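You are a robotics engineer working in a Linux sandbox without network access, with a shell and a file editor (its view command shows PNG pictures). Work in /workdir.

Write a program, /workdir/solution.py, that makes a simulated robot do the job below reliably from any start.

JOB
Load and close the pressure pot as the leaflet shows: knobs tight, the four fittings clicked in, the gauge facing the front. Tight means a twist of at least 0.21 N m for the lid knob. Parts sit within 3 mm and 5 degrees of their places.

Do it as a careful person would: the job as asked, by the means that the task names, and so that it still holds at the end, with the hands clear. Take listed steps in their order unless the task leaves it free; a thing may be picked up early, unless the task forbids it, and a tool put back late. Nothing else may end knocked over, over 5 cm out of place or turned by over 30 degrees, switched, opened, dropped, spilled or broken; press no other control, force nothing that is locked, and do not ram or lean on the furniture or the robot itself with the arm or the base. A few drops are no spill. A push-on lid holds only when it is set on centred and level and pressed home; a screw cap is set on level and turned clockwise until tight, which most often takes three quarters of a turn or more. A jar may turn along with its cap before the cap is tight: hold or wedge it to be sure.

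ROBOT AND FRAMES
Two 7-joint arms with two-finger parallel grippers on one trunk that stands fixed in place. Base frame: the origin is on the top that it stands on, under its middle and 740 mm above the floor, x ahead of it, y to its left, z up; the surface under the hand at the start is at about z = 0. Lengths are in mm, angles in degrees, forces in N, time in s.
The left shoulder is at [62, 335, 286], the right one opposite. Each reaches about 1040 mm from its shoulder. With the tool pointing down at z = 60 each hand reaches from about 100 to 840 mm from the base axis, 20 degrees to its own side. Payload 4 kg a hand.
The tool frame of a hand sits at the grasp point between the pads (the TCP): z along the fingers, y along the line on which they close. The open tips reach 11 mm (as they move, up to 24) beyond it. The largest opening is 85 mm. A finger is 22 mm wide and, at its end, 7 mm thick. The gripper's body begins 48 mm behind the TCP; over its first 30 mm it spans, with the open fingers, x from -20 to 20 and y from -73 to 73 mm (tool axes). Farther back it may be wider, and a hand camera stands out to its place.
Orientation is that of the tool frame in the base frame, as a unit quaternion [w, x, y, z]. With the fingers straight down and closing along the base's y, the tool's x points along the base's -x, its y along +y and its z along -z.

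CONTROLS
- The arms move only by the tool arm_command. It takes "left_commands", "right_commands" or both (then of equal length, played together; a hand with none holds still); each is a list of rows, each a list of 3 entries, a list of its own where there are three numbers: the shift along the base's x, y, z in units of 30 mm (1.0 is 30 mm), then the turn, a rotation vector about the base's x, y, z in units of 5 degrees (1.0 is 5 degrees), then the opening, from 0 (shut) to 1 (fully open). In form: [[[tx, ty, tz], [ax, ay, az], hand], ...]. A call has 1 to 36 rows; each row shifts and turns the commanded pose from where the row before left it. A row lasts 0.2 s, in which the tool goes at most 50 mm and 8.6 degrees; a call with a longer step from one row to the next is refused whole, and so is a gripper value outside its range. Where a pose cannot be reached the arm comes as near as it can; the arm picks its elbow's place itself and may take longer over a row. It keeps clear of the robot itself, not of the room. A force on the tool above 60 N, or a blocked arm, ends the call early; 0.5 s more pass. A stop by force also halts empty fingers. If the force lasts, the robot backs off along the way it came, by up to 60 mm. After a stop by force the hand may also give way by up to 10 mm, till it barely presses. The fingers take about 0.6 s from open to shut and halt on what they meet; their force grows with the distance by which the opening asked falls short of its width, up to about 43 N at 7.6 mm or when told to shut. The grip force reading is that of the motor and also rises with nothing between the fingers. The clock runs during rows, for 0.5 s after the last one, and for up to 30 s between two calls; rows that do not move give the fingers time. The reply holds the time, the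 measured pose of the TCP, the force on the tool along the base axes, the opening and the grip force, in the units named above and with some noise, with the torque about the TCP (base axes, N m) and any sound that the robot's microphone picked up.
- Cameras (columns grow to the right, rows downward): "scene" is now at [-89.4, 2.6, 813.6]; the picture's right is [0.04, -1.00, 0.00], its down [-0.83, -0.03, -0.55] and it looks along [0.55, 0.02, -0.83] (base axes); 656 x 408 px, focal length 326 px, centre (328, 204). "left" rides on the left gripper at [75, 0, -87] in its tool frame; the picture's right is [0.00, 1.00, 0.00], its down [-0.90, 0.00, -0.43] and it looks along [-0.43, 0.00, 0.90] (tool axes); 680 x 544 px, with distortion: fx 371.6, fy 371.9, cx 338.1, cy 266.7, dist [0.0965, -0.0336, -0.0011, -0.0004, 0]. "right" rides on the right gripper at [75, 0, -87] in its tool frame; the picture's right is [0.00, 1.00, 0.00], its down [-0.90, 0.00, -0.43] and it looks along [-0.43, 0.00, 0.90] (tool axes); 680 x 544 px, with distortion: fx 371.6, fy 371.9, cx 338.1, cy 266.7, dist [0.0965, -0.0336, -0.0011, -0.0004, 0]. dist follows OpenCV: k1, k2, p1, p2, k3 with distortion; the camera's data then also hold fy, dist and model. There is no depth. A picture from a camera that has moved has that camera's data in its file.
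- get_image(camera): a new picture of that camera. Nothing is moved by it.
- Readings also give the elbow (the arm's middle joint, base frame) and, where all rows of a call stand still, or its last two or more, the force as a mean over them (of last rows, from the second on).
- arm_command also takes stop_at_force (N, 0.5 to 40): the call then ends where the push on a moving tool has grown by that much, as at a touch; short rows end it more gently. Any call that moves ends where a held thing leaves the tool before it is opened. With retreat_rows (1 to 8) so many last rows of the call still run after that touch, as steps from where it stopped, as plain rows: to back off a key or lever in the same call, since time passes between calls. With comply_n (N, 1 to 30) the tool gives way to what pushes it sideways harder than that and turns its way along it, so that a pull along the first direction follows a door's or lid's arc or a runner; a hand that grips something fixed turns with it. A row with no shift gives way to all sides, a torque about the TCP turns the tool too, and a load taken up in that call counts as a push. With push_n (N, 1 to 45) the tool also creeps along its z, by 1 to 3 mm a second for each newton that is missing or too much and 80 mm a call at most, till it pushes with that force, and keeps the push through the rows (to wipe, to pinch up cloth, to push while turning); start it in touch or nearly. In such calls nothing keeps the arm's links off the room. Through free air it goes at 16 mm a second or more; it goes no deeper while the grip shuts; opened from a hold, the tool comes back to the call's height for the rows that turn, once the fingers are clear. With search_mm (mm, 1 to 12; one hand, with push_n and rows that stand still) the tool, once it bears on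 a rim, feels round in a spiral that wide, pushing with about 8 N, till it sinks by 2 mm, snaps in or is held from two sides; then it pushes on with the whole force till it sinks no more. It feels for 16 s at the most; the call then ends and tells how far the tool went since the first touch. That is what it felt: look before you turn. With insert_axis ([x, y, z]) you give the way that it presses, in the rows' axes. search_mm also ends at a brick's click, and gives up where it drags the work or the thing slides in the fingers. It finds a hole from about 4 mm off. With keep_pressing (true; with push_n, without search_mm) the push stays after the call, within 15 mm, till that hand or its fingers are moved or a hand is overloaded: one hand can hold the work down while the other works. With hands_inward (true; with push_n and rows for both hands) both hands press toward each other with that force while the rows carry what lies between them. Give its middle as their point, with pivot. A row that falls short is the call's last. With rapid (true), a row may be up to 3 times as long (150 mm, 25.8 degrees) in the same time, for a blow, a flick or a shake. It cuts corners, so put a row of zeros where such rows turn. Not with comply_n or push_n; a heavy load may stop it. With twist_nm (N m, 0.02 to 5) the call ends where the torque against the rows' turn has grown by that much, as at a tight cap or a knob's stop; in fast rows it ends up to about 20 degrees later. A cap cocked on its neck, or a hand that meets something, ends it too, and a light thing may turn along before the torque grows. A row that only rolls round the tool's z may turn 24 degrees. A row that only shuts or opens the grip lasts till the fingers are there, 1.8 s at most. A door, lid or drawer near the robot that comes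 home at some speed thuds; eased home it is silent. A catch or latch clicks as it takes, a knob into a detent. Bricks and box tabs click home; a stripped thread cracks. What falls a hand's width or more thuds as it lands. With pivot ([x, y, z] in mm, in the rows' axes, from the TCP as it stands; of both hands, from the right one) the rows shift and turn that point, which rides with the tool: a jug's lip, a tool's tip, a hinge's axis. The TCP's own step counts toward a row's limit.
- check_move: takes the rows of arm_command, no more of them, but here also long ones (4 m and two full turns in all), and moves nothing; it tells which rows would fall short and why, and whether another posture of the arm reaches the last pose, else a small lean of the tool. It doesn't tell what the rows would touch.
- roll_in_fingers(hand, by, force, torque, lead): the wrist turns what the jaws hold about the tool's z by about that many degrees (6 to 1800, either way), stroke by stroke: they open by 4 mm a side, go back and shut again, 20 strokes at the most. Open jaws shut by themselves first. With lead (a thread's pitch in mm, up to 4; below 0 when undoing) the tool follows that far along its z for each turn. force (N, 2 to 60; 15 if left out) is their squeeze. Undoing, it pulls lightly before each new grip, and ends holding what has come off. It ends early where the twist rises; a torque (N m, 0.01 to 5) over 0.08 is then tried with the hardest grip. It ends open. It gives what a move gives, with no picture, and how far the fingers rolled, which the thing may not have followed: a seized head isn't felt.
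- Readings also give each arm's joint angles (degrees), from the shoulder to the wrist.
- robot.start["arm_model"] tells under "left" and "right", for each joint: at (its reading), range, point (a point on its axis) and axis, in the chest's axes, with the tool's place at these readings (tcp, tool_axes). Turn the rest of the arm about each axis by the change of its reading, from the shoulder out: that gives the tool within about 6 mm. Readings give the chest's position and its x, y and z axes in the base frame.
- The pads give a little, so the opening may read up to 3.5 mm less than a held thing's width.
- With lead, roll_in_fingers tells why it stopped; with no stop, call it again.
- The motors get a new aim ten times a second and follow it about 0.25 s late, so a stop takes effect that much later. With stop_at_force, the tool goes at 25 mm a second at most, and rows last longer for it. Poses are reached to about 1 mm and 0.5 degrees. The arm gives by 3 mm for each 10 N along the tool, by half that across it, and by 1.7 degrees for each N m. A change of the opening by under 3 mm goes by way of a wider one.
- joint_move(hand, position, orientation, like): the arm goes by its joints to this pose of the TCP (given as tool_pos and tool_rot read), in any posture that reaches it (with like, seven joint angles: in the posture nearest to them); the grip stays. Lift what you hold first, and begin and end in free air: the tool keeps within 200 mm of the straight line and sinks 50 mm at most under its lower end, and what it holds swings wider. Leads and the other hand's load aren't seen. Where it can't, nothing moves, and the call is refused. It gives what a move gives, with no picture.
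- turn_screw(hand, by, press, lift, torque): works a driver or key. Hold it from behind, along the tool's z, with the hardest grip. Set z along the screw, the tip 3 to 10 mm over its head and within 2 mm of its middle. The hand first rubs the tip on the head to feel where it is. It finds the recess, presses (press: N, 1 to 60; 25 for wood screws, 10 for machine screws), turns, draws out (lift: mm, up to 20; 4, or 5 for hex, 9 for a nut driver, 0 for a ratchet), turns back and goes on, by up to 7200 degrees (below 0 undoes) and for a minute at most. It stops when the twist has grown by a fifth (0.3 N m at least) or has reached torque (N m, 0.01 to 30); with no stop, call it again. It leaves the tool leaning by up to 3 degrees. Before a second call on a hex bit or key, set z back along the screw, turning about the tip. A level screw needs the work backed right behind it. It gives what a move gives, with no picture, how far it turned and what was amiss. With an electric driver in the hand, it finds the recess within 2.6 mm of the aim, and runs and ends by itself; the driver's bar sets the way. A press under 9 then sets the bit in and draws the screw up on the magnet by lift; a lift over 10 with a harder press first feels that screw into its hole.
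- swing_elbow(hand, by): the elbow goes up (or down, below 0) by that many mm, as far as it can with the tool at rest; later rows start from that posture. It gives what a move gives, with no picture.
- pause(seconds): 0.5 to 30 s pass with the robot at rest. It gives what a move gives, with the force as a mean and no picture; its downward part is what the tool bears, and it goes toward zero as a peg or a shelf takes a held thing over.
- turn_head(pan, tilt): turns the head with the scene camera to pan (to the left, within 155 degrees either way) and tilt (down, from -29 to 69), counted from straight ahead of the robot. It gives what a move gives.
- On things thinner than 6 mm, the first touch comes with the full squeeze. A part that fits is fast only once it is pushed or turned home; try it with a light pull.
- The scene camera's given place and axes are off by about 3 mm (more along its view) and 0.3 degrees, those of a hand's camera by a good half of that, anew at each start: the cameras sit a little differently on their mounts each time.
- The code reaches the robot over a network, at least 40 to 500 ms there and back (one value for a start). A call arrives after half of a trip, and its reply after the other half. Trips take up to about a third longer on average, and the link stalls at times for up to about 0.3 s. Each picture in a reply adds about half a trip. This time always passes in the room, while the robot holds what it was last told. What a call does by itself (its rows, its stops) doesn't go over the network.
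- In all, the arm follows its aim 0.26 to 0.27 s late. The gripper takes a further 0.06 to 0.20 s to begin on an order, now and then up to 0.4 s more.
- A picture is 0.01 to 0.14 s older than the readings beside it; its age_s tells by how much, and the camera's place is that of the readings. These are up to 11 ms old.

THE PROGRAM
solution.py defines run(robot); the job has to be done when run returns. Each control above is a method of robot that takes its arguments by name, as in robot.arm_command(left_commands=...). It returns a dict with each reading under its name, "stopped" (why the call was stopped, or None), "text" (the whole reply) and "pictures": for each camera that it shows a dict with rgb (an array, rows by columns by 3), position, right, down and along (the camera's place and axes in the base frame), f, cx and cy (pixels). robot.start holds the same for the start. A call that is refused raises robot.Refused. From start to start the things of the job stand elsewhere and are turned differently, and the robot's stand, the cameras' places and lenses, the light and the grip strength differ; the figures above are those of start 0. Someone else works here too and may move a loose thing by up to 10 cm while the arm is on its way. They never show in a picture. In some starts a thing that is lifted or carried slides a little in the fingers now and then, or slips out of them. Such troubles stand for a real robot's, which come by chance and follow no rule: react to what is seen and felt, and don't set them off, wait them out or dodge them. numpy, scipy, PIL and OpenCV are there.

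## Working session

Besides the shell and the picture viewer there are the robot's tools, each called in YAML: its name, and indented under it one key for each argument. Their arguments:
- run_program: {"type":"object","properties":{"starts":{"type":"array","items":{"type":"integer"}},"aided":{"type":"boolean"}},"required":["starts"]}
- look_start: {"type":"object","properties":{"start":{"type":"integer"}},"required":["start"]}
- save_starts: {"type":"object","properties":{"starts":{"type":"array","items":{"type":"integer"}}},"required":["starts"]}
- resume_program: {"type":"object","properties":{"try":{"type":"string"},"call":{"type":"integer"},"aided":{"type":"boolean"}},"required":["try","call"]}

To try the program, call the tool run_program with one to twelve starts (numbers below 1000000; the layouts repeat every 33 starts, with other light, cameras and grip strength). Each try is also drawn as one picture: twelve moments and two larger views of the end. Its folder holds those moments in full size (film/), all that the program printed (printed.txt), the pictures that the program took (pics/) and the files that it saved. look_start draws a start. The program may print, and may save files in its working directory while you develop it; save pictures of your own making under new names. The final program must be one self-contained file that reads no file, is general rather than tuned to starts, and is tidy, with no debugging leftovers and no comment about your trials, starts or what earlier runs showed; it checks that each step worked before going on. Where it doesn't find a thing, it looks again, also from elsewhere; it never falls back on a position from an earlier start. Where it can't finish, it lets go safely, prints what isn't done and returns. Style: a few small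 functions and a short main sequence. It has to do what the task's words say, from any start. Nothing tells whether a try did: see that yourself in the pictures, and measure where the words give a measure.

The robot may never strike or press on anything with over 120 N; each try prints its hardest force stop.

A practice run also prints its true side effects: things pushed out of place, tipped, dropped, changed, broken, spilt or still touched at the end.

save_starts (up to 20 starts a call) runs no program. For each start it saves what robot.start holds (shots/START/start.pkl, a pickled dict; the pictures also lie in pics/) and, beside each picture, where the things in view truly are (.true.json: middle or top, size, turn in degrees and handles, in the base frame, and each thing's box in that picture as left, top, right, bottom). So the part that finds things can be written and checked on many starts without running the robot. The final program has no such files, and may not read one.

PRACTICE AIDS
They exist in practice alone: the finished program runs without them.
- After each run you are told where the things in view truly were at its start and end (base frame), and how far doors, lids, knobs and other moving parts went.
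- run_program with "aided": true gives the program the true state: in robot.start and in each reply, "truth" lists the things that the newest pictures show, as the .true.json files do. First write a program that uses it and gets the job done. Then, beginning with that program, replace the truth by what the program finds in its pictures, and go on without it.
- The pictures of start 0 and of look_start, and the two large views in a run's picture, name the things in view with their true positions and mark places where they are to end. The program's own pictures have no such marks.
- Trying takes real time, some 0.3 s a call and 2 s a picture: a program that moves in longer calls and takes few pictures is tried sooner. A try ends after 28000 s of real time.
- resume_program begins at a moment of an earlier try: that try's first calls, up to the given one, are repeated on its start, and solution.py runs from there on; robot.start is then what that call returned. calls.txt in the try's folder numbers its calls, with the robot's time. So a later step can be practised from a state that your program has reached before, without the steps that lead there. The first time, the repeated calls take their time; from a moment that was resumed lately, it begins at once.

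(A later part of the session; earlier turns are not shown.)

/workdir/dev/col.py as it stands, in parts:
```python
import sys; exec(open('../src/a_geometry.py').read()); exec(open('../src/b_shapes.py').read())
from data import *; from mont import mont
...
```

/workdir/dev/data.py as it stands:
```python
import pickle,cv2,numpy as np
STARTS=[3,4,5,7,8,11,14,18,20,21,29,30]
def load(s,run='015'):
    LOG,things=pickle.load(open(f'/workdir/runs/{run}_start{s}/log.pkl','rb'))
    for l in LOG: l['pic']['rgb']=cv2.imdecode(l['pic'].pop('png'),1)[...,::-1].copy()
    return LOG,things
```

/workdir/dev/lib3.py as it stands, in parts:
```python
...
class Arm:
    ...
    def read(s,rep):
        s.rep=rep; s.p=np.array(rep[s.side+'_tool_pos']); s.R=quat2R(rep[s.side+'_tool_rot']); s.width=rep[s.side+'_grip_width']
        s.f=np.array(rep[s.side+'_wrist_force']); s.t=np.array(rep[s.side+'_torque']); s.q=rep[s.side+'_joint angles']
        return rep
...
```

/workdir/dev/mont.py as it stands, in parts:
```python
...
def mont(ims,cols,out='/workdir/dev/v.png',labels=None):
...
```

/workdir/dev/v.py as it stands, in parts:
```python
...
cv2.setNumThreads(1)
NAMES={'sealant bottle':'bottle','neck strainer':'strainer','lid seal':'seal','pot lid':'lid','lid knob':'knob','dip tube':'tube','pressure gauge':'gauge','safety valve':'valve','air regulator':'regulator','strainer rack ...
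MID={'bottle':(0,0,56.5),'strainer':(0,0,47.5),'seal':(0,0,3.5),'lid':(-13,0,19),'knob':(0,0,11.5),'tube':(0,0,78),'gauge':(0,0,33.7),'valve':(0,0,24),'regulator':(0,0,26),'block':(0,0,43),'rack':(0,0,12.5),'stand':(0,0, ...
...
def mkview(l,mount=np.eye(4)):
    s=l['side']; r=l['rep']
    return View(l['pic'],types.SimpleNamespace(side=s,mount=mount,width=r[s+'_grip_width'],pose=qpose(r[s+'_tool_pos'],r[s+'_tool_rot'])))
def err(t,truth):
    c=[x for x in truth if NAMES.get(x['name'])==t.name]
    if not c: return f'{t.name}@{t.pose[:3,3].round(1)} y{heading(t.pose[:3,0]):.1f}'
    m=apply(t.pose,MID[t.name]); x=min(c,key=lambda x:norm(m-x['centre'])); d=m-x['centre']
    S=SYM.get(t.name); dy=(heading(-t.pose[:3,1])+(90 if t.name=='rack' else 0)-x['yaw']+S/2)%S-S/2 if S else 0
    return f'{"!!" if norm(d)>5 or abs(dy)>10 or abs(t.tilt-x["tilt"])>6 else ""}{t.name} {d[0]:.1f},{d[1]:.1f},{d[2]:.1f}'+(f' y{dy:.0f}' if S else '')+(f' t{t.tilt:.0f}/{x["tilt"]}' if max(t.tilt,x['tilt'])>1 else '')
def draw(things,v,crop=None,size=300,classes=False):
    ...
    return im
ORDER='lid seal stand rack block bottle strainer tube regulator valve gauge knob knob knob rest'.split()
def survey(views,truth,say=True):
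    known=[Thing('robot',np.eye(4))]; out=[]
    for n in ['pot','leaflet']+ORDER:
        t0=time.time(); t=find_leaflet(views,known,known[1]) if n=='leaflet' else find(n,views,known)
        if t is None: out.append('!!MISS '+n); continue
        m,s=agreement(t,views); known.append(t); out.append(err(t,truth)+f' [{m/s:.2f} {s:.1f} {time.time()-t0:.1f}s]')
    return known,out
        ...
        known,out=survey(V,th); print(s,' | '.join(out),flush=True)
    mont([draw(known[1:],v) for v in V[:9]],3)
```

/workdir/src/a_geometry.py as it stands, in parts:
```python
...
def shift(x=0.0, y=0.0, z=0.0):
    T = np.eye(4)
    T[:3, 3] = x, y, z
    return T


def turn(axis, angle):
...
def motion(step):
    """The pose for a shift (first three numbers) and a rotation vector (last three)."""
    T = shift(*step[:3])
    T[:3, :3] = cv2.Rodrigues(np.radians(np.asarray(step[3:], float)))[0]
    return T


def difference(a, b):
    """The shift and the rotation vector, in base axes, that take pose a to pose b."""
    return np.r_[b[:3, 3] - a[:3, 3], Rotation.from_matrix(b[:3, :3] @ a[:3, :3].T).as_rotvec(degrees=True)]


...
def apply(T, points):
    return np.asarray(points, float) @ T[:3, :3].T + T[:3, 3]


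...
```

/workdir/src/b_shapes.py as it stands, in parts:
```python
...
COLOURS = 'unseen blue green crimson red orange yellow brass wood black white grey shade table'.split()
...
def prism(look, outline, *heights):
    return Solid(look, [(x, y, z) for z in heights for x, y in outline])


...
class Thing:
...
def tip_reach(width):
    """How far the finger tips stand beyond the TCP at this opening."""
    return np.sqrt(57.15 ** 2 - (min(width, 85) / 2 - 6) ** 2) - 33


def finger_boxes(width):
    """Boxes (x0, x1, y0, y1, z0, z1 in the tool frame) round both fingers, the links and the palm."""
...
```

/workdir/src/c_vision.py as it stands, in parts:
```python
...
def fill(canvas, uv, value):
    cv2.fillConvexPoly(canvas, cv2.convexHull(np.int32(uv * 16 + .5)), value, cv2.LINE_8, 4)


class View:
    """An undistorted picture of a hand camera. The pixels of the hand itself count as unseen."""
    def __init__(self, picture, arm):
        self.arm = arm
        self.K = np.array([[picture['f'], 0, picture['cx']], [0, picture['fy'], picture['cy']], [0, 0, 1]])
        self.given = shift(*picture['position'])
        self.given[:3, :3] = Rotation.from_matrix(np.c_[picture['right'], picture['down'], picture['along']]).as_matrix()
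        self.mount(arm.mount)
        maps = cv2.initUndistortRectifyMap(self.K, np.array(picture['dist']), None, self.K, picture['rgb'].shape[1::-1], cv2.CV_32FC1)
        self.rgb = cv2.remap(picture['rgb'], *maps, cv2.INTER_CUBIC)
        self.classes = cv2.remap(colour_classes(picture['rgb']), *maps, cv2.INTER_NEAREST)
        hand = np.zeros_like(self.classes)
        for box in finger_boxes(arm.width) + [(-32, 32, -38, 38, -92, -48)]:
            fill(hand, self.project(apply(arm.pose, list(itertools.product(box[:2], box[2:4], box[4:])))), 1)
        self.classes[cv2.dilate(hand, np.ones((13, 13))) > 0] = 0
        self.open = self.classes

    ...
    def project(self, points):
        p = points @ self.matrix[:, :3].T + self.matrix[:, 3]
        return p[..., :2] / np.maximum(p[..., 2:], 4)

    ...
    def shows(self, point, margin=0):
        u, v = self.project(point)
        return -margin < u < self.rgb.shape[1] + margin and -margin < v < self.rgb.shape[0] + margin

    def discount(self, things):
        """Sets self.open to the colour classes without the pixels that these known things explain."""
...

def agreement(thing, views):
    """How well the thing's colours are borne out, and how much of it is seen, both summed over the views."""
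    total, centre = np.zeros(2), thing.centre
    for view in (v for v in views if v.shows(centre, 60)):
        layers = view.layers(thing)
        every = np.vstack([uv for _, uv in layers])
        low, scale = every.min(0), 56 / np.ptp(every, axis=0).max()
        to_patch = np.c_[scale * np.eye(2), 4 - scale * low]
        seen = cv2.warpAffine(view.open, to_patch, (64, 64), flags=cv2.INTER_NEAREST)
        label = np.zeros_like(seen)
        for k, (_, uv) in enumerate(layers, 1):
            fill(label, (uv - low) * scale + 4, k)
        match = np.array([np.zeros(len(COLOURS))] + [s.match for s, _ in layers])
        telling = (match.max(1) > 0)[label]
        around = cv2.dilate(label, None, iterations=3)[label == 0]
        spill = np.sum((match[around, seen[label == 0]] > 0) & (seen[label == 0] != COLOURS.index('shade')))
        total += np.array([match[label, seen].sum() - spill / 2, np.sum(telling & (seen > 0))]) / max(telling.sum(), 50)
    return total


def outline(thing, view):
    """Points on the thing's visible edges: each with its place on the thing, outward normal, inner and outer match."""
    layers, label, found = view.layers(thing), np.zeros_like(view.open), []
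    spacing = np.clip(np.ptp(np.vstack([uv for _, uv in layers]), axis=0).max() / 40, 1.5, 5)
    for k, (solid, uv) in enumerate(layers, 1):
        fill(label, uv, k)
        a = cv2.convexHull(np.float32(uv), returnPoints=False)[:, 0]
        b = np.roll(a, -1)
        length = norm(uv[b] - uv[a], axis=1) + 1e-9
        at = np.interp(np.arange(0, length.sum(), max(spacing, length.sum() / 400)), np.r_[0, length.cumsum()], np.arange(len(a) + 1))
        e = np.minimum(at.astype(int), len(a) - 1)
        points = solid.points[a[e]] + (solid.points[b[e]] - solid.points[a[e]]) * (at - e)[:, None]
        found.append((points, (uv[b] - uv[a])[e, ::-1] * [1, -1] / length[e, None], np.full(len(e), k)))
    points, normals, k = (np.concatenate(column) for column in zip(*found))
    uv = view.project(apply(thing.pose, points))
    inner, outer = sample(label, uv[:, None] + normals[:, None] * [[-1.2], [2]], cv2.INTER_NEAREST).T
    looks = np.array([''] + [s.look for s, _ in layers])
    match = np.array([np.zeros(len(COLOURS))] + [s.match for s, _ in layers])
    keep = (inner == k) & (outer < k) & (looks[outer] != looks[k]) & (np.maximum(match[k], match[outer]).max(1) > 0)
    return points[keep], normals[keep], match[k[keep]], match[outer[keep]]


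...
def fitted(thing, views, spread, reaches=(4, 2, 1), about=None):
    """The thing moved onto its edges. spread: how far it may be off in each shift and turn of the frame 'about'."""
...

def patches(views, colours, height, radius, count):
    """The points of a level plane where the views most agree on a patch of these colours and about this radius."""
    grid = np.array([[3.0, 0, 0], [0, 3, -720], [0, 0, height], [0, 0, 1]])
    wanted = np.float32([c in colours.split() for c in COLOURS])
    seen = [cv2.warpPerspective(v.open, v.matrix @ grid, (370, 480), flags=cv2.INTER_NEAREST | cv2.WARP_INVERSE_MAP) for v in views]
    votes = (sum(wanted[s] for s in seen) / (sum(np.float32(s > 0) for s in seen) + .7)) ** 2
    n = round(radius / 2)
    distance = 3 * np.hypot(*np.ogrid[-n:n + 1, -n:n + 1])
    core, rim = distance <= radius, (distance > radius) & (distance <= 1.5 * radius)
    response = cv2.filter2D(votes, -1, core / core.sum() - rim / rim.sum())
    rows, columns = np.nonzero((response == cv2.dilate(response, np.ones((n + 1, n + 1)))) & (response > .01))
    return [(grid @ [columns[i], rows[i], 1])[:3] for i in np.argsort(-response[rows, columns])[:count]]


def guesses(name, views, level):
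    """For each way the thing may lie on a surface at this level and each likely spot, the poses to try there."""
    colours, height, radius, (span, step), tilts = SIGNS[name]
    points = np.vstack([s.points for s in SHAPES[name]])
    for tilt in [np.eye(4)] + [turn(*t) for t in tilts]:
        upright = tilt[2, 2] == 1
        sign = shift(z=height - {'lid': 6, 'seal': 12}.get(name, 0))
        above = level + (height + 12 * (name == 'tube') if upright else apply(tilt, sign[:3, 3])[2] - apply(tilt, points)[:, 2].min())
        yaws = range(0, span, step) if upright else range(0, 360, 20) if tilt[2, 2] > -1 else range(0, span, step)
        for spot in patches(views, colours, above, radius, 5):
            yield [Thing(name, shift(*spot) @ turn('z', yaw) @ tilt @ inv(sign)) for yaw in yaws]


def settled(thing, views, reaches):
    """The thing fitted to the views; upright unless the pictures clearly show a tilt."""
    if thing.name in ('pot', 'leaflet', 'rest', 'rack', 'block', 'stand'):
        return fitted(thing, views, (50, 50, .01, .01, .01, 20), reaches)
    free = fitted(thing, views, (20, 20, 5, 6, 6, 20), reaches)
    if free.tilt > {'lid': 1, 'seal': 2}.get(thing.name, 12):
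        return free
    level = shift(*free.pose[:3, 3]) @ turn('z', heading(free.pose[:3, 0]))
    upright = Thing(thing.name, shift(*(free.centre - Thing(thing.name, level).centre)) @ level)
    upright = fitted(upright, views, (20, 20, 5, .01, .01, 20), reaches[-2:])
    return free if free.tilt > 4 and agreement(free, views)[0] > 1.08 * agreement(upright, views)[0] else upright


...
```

```bash
cd /workdir/dev; python3 - <<'E'
import re
p='../src/c_vision.py'; s=open(p).read()
a=s.index('def agreement'); b=s.index('def outline')
s=s[:a]+'''def agreement(thing, views):
    """How well the thing's colours are borne out, and how much of it is seen, both summed over the views."""
    total, centre = np.zeros(2), thing.centre
    for view in (v for v in views if v.shows(centre, 60)):
        layers = view.layers(thing)
        every = np.vstack([uv for _, uv in layers])
        low, scale = every.min(0), 56 / np.ptp(every, axis=0).max()
        seen = cv2.warpAffine(view.open, np.c_[scale * np.eye(2), 8 - scale * low], (72, 72), flags=cv2.INTER_NEAREST)
        label = np.zeros_like(seen)
        for k, (_, uv) in enumerate(layers, 1):
            fill(label, (uv - low) * scale + 8, k)
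        match = np.array([np.zeros(len(COLOURS))] + [s.match for s, _ in layers])
        telling = (match.max(1) > 0)[label]
        around = seen[(cv2.dilate(label, None, iterations=6) > 0) & (cv2.dilate(label, None, iterations=2) == 0)]
        clutter = np.mean((around > 0) & (around < COLOURS.index('shade')) & (around != COLOURS.index('wood')))
        score, share = np.array([match[label, seen].sum(), np.sum(telling & (seen > 0))]) / max(telling.sum(), 50)
        total += score - clutter * share, share
    return total


'''+s[b:]
a=s.index('def patches'); b=s.index('def guesses')
s=s[:a]+'''def votes(views, colours, height):
    """The cells of a level plane, and for each the share of the views that see one of these colours there."""
    grid = np.array([[3.0, 0, 0], [0, 3, -720], [0, 0, height], [0, 0, 1]])
    wanted = np.float32([c in colours.split() for c in COLOURS])
    seen = [cv2.warpPerspective(v.open, v.matrix @ grid, (370, 480), flags=cv2.INTER_NEAREST | cv2.WARP_INVERSE_MAP) for v in views]
    cells = np.dstack([*np.meshgrid(np.arange(370), np.arange(480)), np.ones((480, 370))]) @ grid[:3].T
    return cells, sum(wanted[s] for s in seen) / (sum(np.float32(s > 0) for s in seen) + .7)


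def patches(views, colours, height, radius):
    """The few points of a level plane where the views most agree on a patch of these colours and this radius."""
    cells, share = votes(views, colours, height)
    n = round(radius / 2)
    distance = 3 * np.hypot(*np.ogrid[-n:n + 1, -n:n + 1])
    core, rim = distance <= radius, (distance > radius) & (distance <= 1.5 * radius)
    response = cv2.filter2D(share ** 2, -1, core / core.sum() - rim / rim.sum())
    peaks = (response == cv2.dilate(response, np.ones((n + 1, n + 1)))) & (response > max(.01, response.max() / 5))
    return cells[peaks][np.argsort(-response[peaks])[:6]]


'''+s[b:]
s=s.replace("patches(views, colours, above, radius, 5)","patches(views, colours, above, radius)").replace("'leaflet', 'rest', 'rack'","'leaflet', 'rack'")
open(p,'w').write(s)
p='../src/b_shapes.py'; s=open(p).read()
s=re.sub(r"    'rest': \[prism.*\n.*\n","",s); s=re.sub(r"    'rest': \('wood'.*\n","",s)
open(p,'w').write(s)
s=open('v.py').read()
s=s.replace(" knob knob knob rest'"," knob knob knob'").replace(",'lid rest':'rest'","")
s=s.replace("    mont([draw(known[1:],v) for v in V[:9]],3)\n","")
s+='''def crops(t,V,known,n=7,size=200):
    for v in V: v.discount([k for k in known if k is not t])
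    W=sorted(V,key=lambda v:-agreement(t,[v])[1])[:n]
    return [draw([t],v,t,size) for v in W],[draw([],v,t,size,True) for v in W]
'''
open('v.py','w').write(s)
E
cat > t1.py <<'E'
from v import *
LOG,th=load(18); V=[mkview(l) for l in LOG if l['tag']=='survey']
known,out=survey(V,th); print(' | '.join(out))
known.append(Thing('stand',shift(188,36,0)))
ims=[]
for n in ('stand','tube','regulator','valve','gauge'):
    t=[k for k in known if k.name==n][0]; a,b=crops(t,V,known,4); ims+=a+b; print(n,agreement(t,V))
mont(ims,8)
E
export OMP_NUM_THREADS=1 OPENBLAS_NUM_THREADS=1; python3 t1.py
```

```text
pot@[529.7  19.6  -0. ] y89.9 [0.65 3.1 1.3s] | leaflet -0.9,1.9,-0.0 y-0 [0.71 2.7 1.9s] | lid 0.4,-2.6,-2.8 y0 t6/5 [0.76 4.1 0.5s] | seal 0.3,0.5,0.7 t2/0 [0.57 4.2 0.4s] | !!MISS stand | rack -2.3,-0.2,-0.5 y-0 [0.89 2.2 1.3s] | block 1.1,0.0,0.0 y0 [0.75 3.3 1.1s] | bottle -0.6,0.3,-1.4 [0.84 4.9 1.6s] | strainer -0.9,-0.5,-1.2 [0.85 3.8 1.9s] | !!MISS tube | !!regulator 5.9,0.1,-10.6 [0.74 1.3 1.6s] | valve 2.1,0.6,-3.2 [0.46 1.6 1.3s] | gauge 0.7,-0.7,0.0 y-8 t62/67 [0.70 5.0 4.8s] | knob 1.6,-0.5,1.1 y-0 [0.66 4.8 2.7s] | knob 0.9,-1.6,1.2 y-0 [0.71 4.4 2.0s] | knob 0.4,-1.3,-0.1 y1 [0.66 4.3 1.4s]
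stand [1.84995501 3.3241822 ]Traceback (most recent call last):
  File "/workdir/dev/t1.py", line 7, in <module>
    t=[k for k in known if k.name==n][0]; a,b=crops(t,V,known,4); ims+=a+b; print(n,agreement(t,V))
      ~~~~~~~~~~~~~~~~~~~~~~~~~~~~~~~^^^
IndexError: list index out of range
```

```bash
cd /workdir/dev; cat > t1.py <<'E'
from v import *
LOG,th=load(18); V=[mkview(l) for l in LOG if l['tag']=='survey']
known=[Thing('robot',np.eye(4)),Thing('stand',shift(188,36,0)),Thing('tube',shift(188,36,12)),Thing('regulator',shift(889,28,0)),Thing('valve',shift(924,105,0))]
ims=[]
for t in known[1:]:
    a,b=crops(t,V,known,4,240); ims+=a+b; print(t.name,agreement(t,V),[agreement(t,[v]).round(2).tolist() for v in V if agreement(t,[v])[1]])
    c,h,r=SIGNS[t.name][:3]; print(patches(V,c,h+12*(t.name=='tube'),r))
    f=settled(t,V,(6,4,3,2,1)); print(err(f,th),agreement(f,V))
mont(ims,8)
E
export OMP_NUM_THREADS=1 OPENBLAS_NUM_THREADS=1; python3 t1.py
```

```text
stand [1.63457704 4.11479592] [[0.05, 0.11], [0.75, 1.0], [0.66, 1.0], [0.65, 1.0], [-0.47, 1.0]]
[[ 192.   39.    6.]
 [ 639. -150.    6.]
 [ 453. -135.    6.]
 [ 450. -135.    6.]
 [ 459. -135.    6.]
 [ 444. -132.    6.]]
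stand 0.8,2.1,0.0 [1.5594143  4.13164557]
tube [1.04472818 1.96626866] [[0.58, 1.0], [0.47, 0.97]]
[[195.  36. 160.]]
!!tube 1.4,1.4,5.5 t4/0 [1.25862752 1.94590373]
regulator [0.81503615 1.24075197] [[0.62, 1.0], [0.19, 0.24]]
[[891.  27.  43.]
 [876.  27.  43.]]
!!regulator 6.4,-0.0,-11.5 [1.02902277 1.33896261]
valve [0.73817535 1.60488416] [[0.46, 1.0], [0.28, 0.6]]
[[921. 105.  45.]]
!!valve 3.1,0.8,-4.1 [0.75224429 1.62809406]
```

View /workdir/dev/v.png

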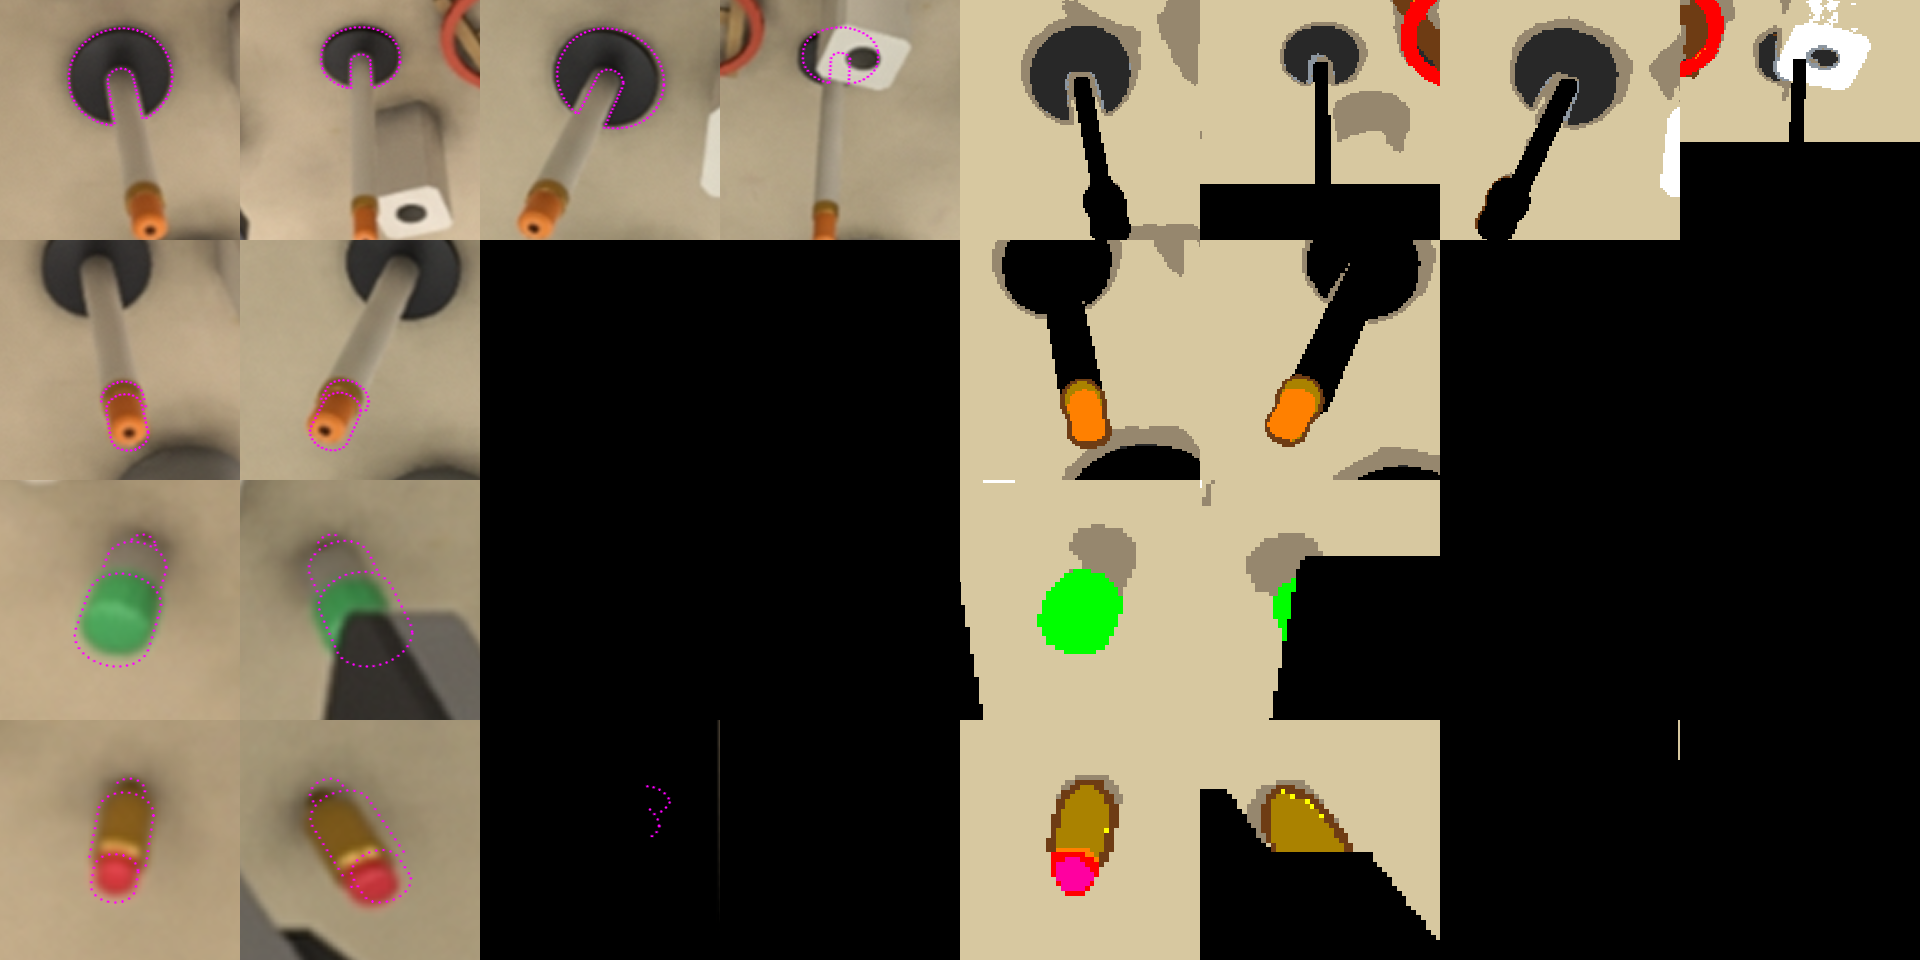

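```bash
cd /workdir/dev; cat > t2.py <<'E'
from v import *
import pickle
MO={'right':[2.03,.5,-2.11,-.03,-.23,.17],'left':[.48,-.47,1.14,.19,.1,-.32]}
def mount(e): return shift(*e[:3])@inv(motion([0,0,0,*e[3:]]))
def old(run,n,side=None):
    pic,p,R,w,o=(list(pickle.load(open(f'/workdir/runs/{run}_start0/{n}.pkl','rb')))+[None]*4)[:5]
    side=side or ('left' if abs(pic['f']-start0['left'])<abs(pic['f']-start0['right'])-1e-9 else 'right')
    T=shift(*pic['position']); T[:3,:3]=np.c_[pic['right'],pic['down'],pic['along']]
    if R is None or np.shape(R)!=(3,3): P=T@inv(shift(75,0,-87)@turn('y',-25.5)@turn('z',90)); w=85
    else: P=shift(*p); P[:3,:3]=R
    v=View(pic,types.SimpleNamespace(side=side,mount=mount(MO[side]),width=w,pose=P)); v.tool=P; v.width=w
    if o is not None:
        v.other=shift(*o[0]); v.other[:3,:3]=o[1]; v.ow=o[2]
    return v
start0={'left':0,'right':1}
def boxes(im,v,T,w,B=None):
    im=im.copy()
    for b in B or finger_boxes(w):
        uv=v.project(apply(T,list(itertools.product(b[:2],b[2:4],b[4:]))))
        cv2.polylines(im,[cv2.convexHull(np.int32(uv))],True,(255,0,255),1,cv2.LINE_AA)
    return im
if __name__=='__main__':
    print(sorted(f for f in os.listdir('/workdir/runs/006_start0') if 'pkl' in f))
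    g=lambda im:(255*(im/255.)**.6).astype(np.uint8)
    ims=[]
    for n in ('own_right0','own_right1','own_right2'):
        try: v=old('006',n,'right'); ims.append(boxes(g(v.rgb),v,v.tool,v.width))
        except Exception as e: print(e)
    for n in ('reg_side0','reg_side1','bottle_side0'):
        v=old('008',n,'left' if 'reg' in n else 'right'); ims.append(boxes(g(v.rgb),v,v.other,v.ow))
    mont(ims,3)
E
python3 t2.py
```

```text
['cal_left0.pkl', 'cal_left1.pkl', 'cal_left2.pkl', 'cal_left3.pkl', 'cal_left4.pkl', 'cal_left5.pkl', 'cal_right0.pkl', 'cal_right1.pkl', 'cal_right2.pkl', 'cal_right3.pkl', 'cal_right4.pkl', 'cal_right5.pkl', 'hand_0_0.pkl', 'hand_0_10.pkl', 'hand_0_4.pkl', 'hand_90_0.pkl', 'hand_90_10.pkl', 'hand_90_4.pkl', 'own_0_0.pkl', 'own_0_10.pkl', 'own_0_4.pkl', 'own_90_0.pkl', 'own_90_10.pkl', 'own_90_4.pkl']
[Errno 2] No such file or directory: '/workdir/runs/006_start0/own_right0.pkl'
[Errno 2] No such file or directory: '/workdir/runs/006_start0/own_right1.pkl'
[Errno 2] No such file or directory: '/workdir/runs/006_start0/own_right2.pkl'
```

```bash
cd /workdir/dev; cat > t3.py <<'E'
from t2 import *
g=lambda im:(255*(im/255.)**.6).astype(np.uint8)
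ims=[]
for n in ('own_0_0','own_0_4','own_0_10'):
    v=old('006',n,'right'); ims.append(boxes(g(v.rgb),v,v.tool,v.width))
for n in ('hand_0_0','hand_0_4','hand_0_10','hand_90_0','hand_90_4','hand_90_10'):
    v=old('006',n,'left'); ims.append(boxes(g(v.rgb),v,v.other,v.ow)); print(n,v.ow)
mont(ims,3)
E
python3 t3.py
```

```text
Traceback (most recent call last):
  File "/workdir/dev/t3.py", line 5, in <module>
    v=old('006',n,'right'); ims.append(boxes(g(v.rgb),v,v.tool,v.width))
  File "/workdir/dev/t2.py", line 11, in old
    v=View(pic,types.SimpleNamespace(side=side,mount=mount(MO[side]),width=w,pose=P)); v.tool=P; v.width=w
  File "/workdir/src/c_vision.py", line 36, in __init__
    for box in finger_boxes(arm.width) + [(-32, 32, -38, 38, -92, -48)]:
               ~~~~~~~~~~~~^^^^^^^^^^^
  File "/workdir/src/b_shapes.py", line 130, in finger_boxes
    y, z = width / 2, tip_reach(width)
           ~~~~~~^~~
TypeError: unsupported operand type(s) for /: 'NoneType' and 'int'
```

View /workdir/dev/v.png

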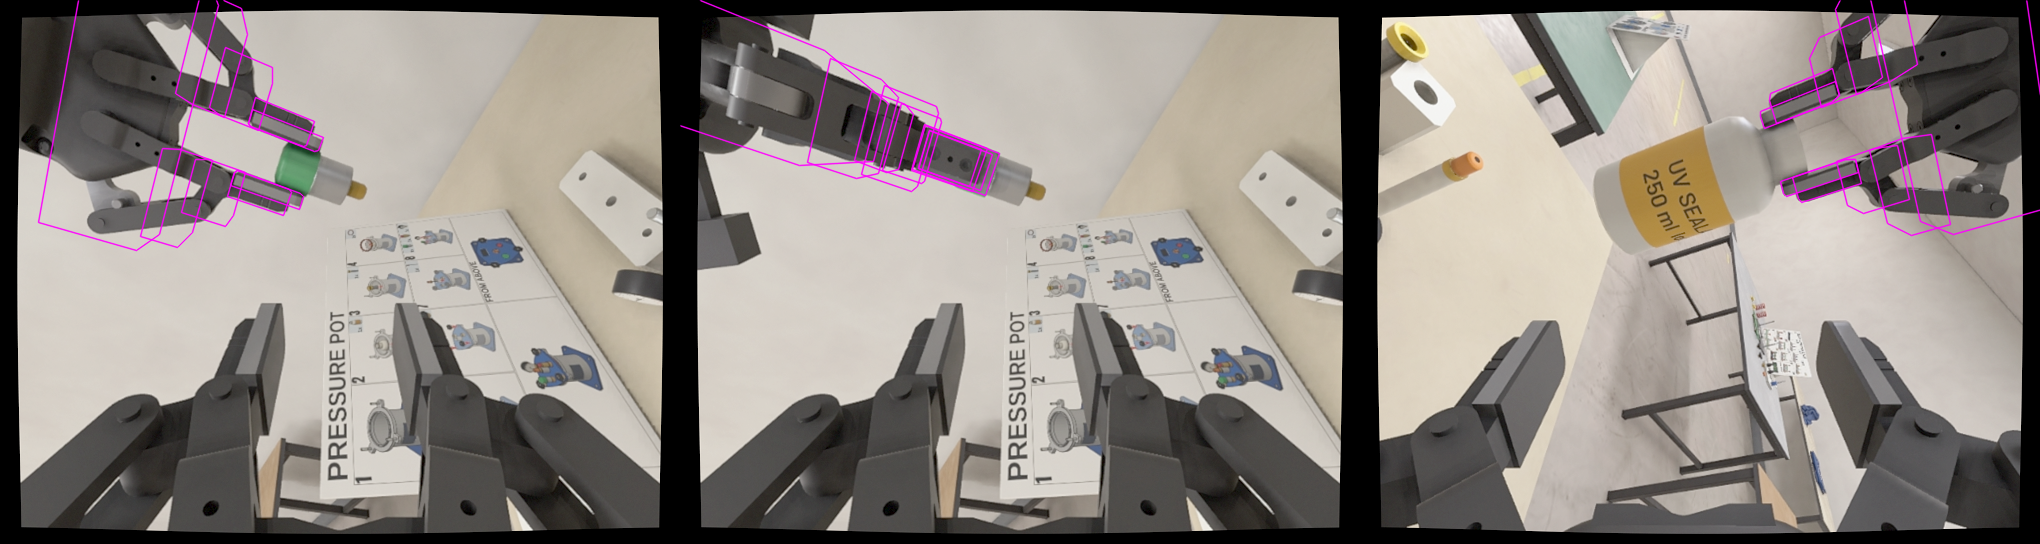

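```bash
cd /workdir/dev; python3 - <<'E'
p='../src/c_vision.py'; s=open(p).read()
s=s.replace("""        self.classes[cv2.dilate(hand, np.ones((13, 13))) > 0] = 0
""","""        dark = np.isin(self.classes, [COLOURS.index(c) for c in ('black', 'grey', 'shade')])
        self.classes[cv2.dilate(np.uint8(dark) & cv2.dilate(hand, np.ones((11, 11))), None) > 0] = 0
""")
s=s.replace("        total += score - clutter * share, share\n","        total += max(score - clutter * share, -share / 4), share\n")
open(p,'w').write(s)
E
cat > t3.py <<'E'
from t2 import *
ims=[]
for n,name,side,ztip in (('reg','regulator','left',33),('valve','valve','left',24),('tube','tube','right',137),('knob','knob','left',10),('gauge','gauge','left',38),('strainer','strainer','right',83)):
    other='right' if side=='left' else 'left'
    for k in ('side0','side1','held0'):
        v=old('008',f'{n}_{k}',side if 'side' in k else other); H,w=(v.other,v.ow) if 'side' in k else (v.tool,v.width)
        t=Thing(name,H@shift(z=tip_reach(w)+ztip)@turn('y',180)@turn('z',90 if name=='gauge' else 30))
        f=fitted(t,[v],(3,3,3,3,3,10) if 'side' in k else (3,.3,3,.3,3,.3),(5,3,2,1,1),H@shift(z=15))
        print(n,k,w,difference(inv(H)@t.pose,inv(H)@f.pose).round(1),agreement(f,[v]).round(2))
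        ims.append(draw([f],v,f,330))
mont(ims,6)
E
python3 t3.py
```

```text
reg side0 25.5 [ 3.  -0.4  0.7 -0.1  1.3 -0.6] [-0.25  1.  ]
reg side1 25.5 [ 0.4 -3.8 -0.5 -2.3  0.5  1.6] [-0.25  1.  ]
reg held0 25.5 [-1.3 -0.6  7.7 -0.   2.2 -0. ] [0.65 0.99]
valve side0 19.5 [-1.5  0.4  3.8 -1.6 -3.3 -0. ] [0.06 1.  ]
valve side1 19.5 [ 0.  -1.7  4.2  2.6 -1.8 -1.1] [-0.25  1.  ]
valve held0 19.5 [-0.7  0.3 -0.1  0.  -1.6 -0. ] [0.19 0.9 ]
tube side0 15.7 [ 0.7  2.1  1.8 -1.   0.9 -0.3] [-0.25  1.  ]
tube side1 15.7 [ 7.3 -1.7  1.6  0.5  3.2 -3.8] [-0.25  1.  ]
tube held0 15.7 [-8.2  0.5  6.1 -0.1 -2.  -0. ] [0.38 0.88]
knob side0 36.2 [ 2.   2.4  0.6 -2.9  0.9 -3.8] [-0.16  1.  ]
knob side1 36.2 [ 0.6 -0.8  2.4 -5.3  0.8  4. ] [0.05 1.  ]
knob held0 36.2 [-3.1  0.6 -0.3 -0.  -1.8 -0. ] [0.73 0.92]
gauge side0 22.1 [-0.8 -0.8  1.3  1.1 -0.5 -0.2] [-0.23  1.  ]
gauge side1 22.1 [0.1 1.  1.2 1.4 0.1 3. ] [-0.25  1.  ]
gauge held0 22.1 [-1.2 -0.3  3.4  0.1 -0.2 -0.2] [0.62 0.7 ]
strainer side0 33.0 [-1.  -0.8  2.6  0.2 -1.9  2. ] [-0.12  1.  ]
strainer side1 33.0 [ 0.2 -1.3  2.5  2.3 -0.3  1.8] [-0.21  1.  ]
strainer held0 33.0 [-1.3  0.8  4.3  0.  -0.4  0. ] [0.51 0.99]
```

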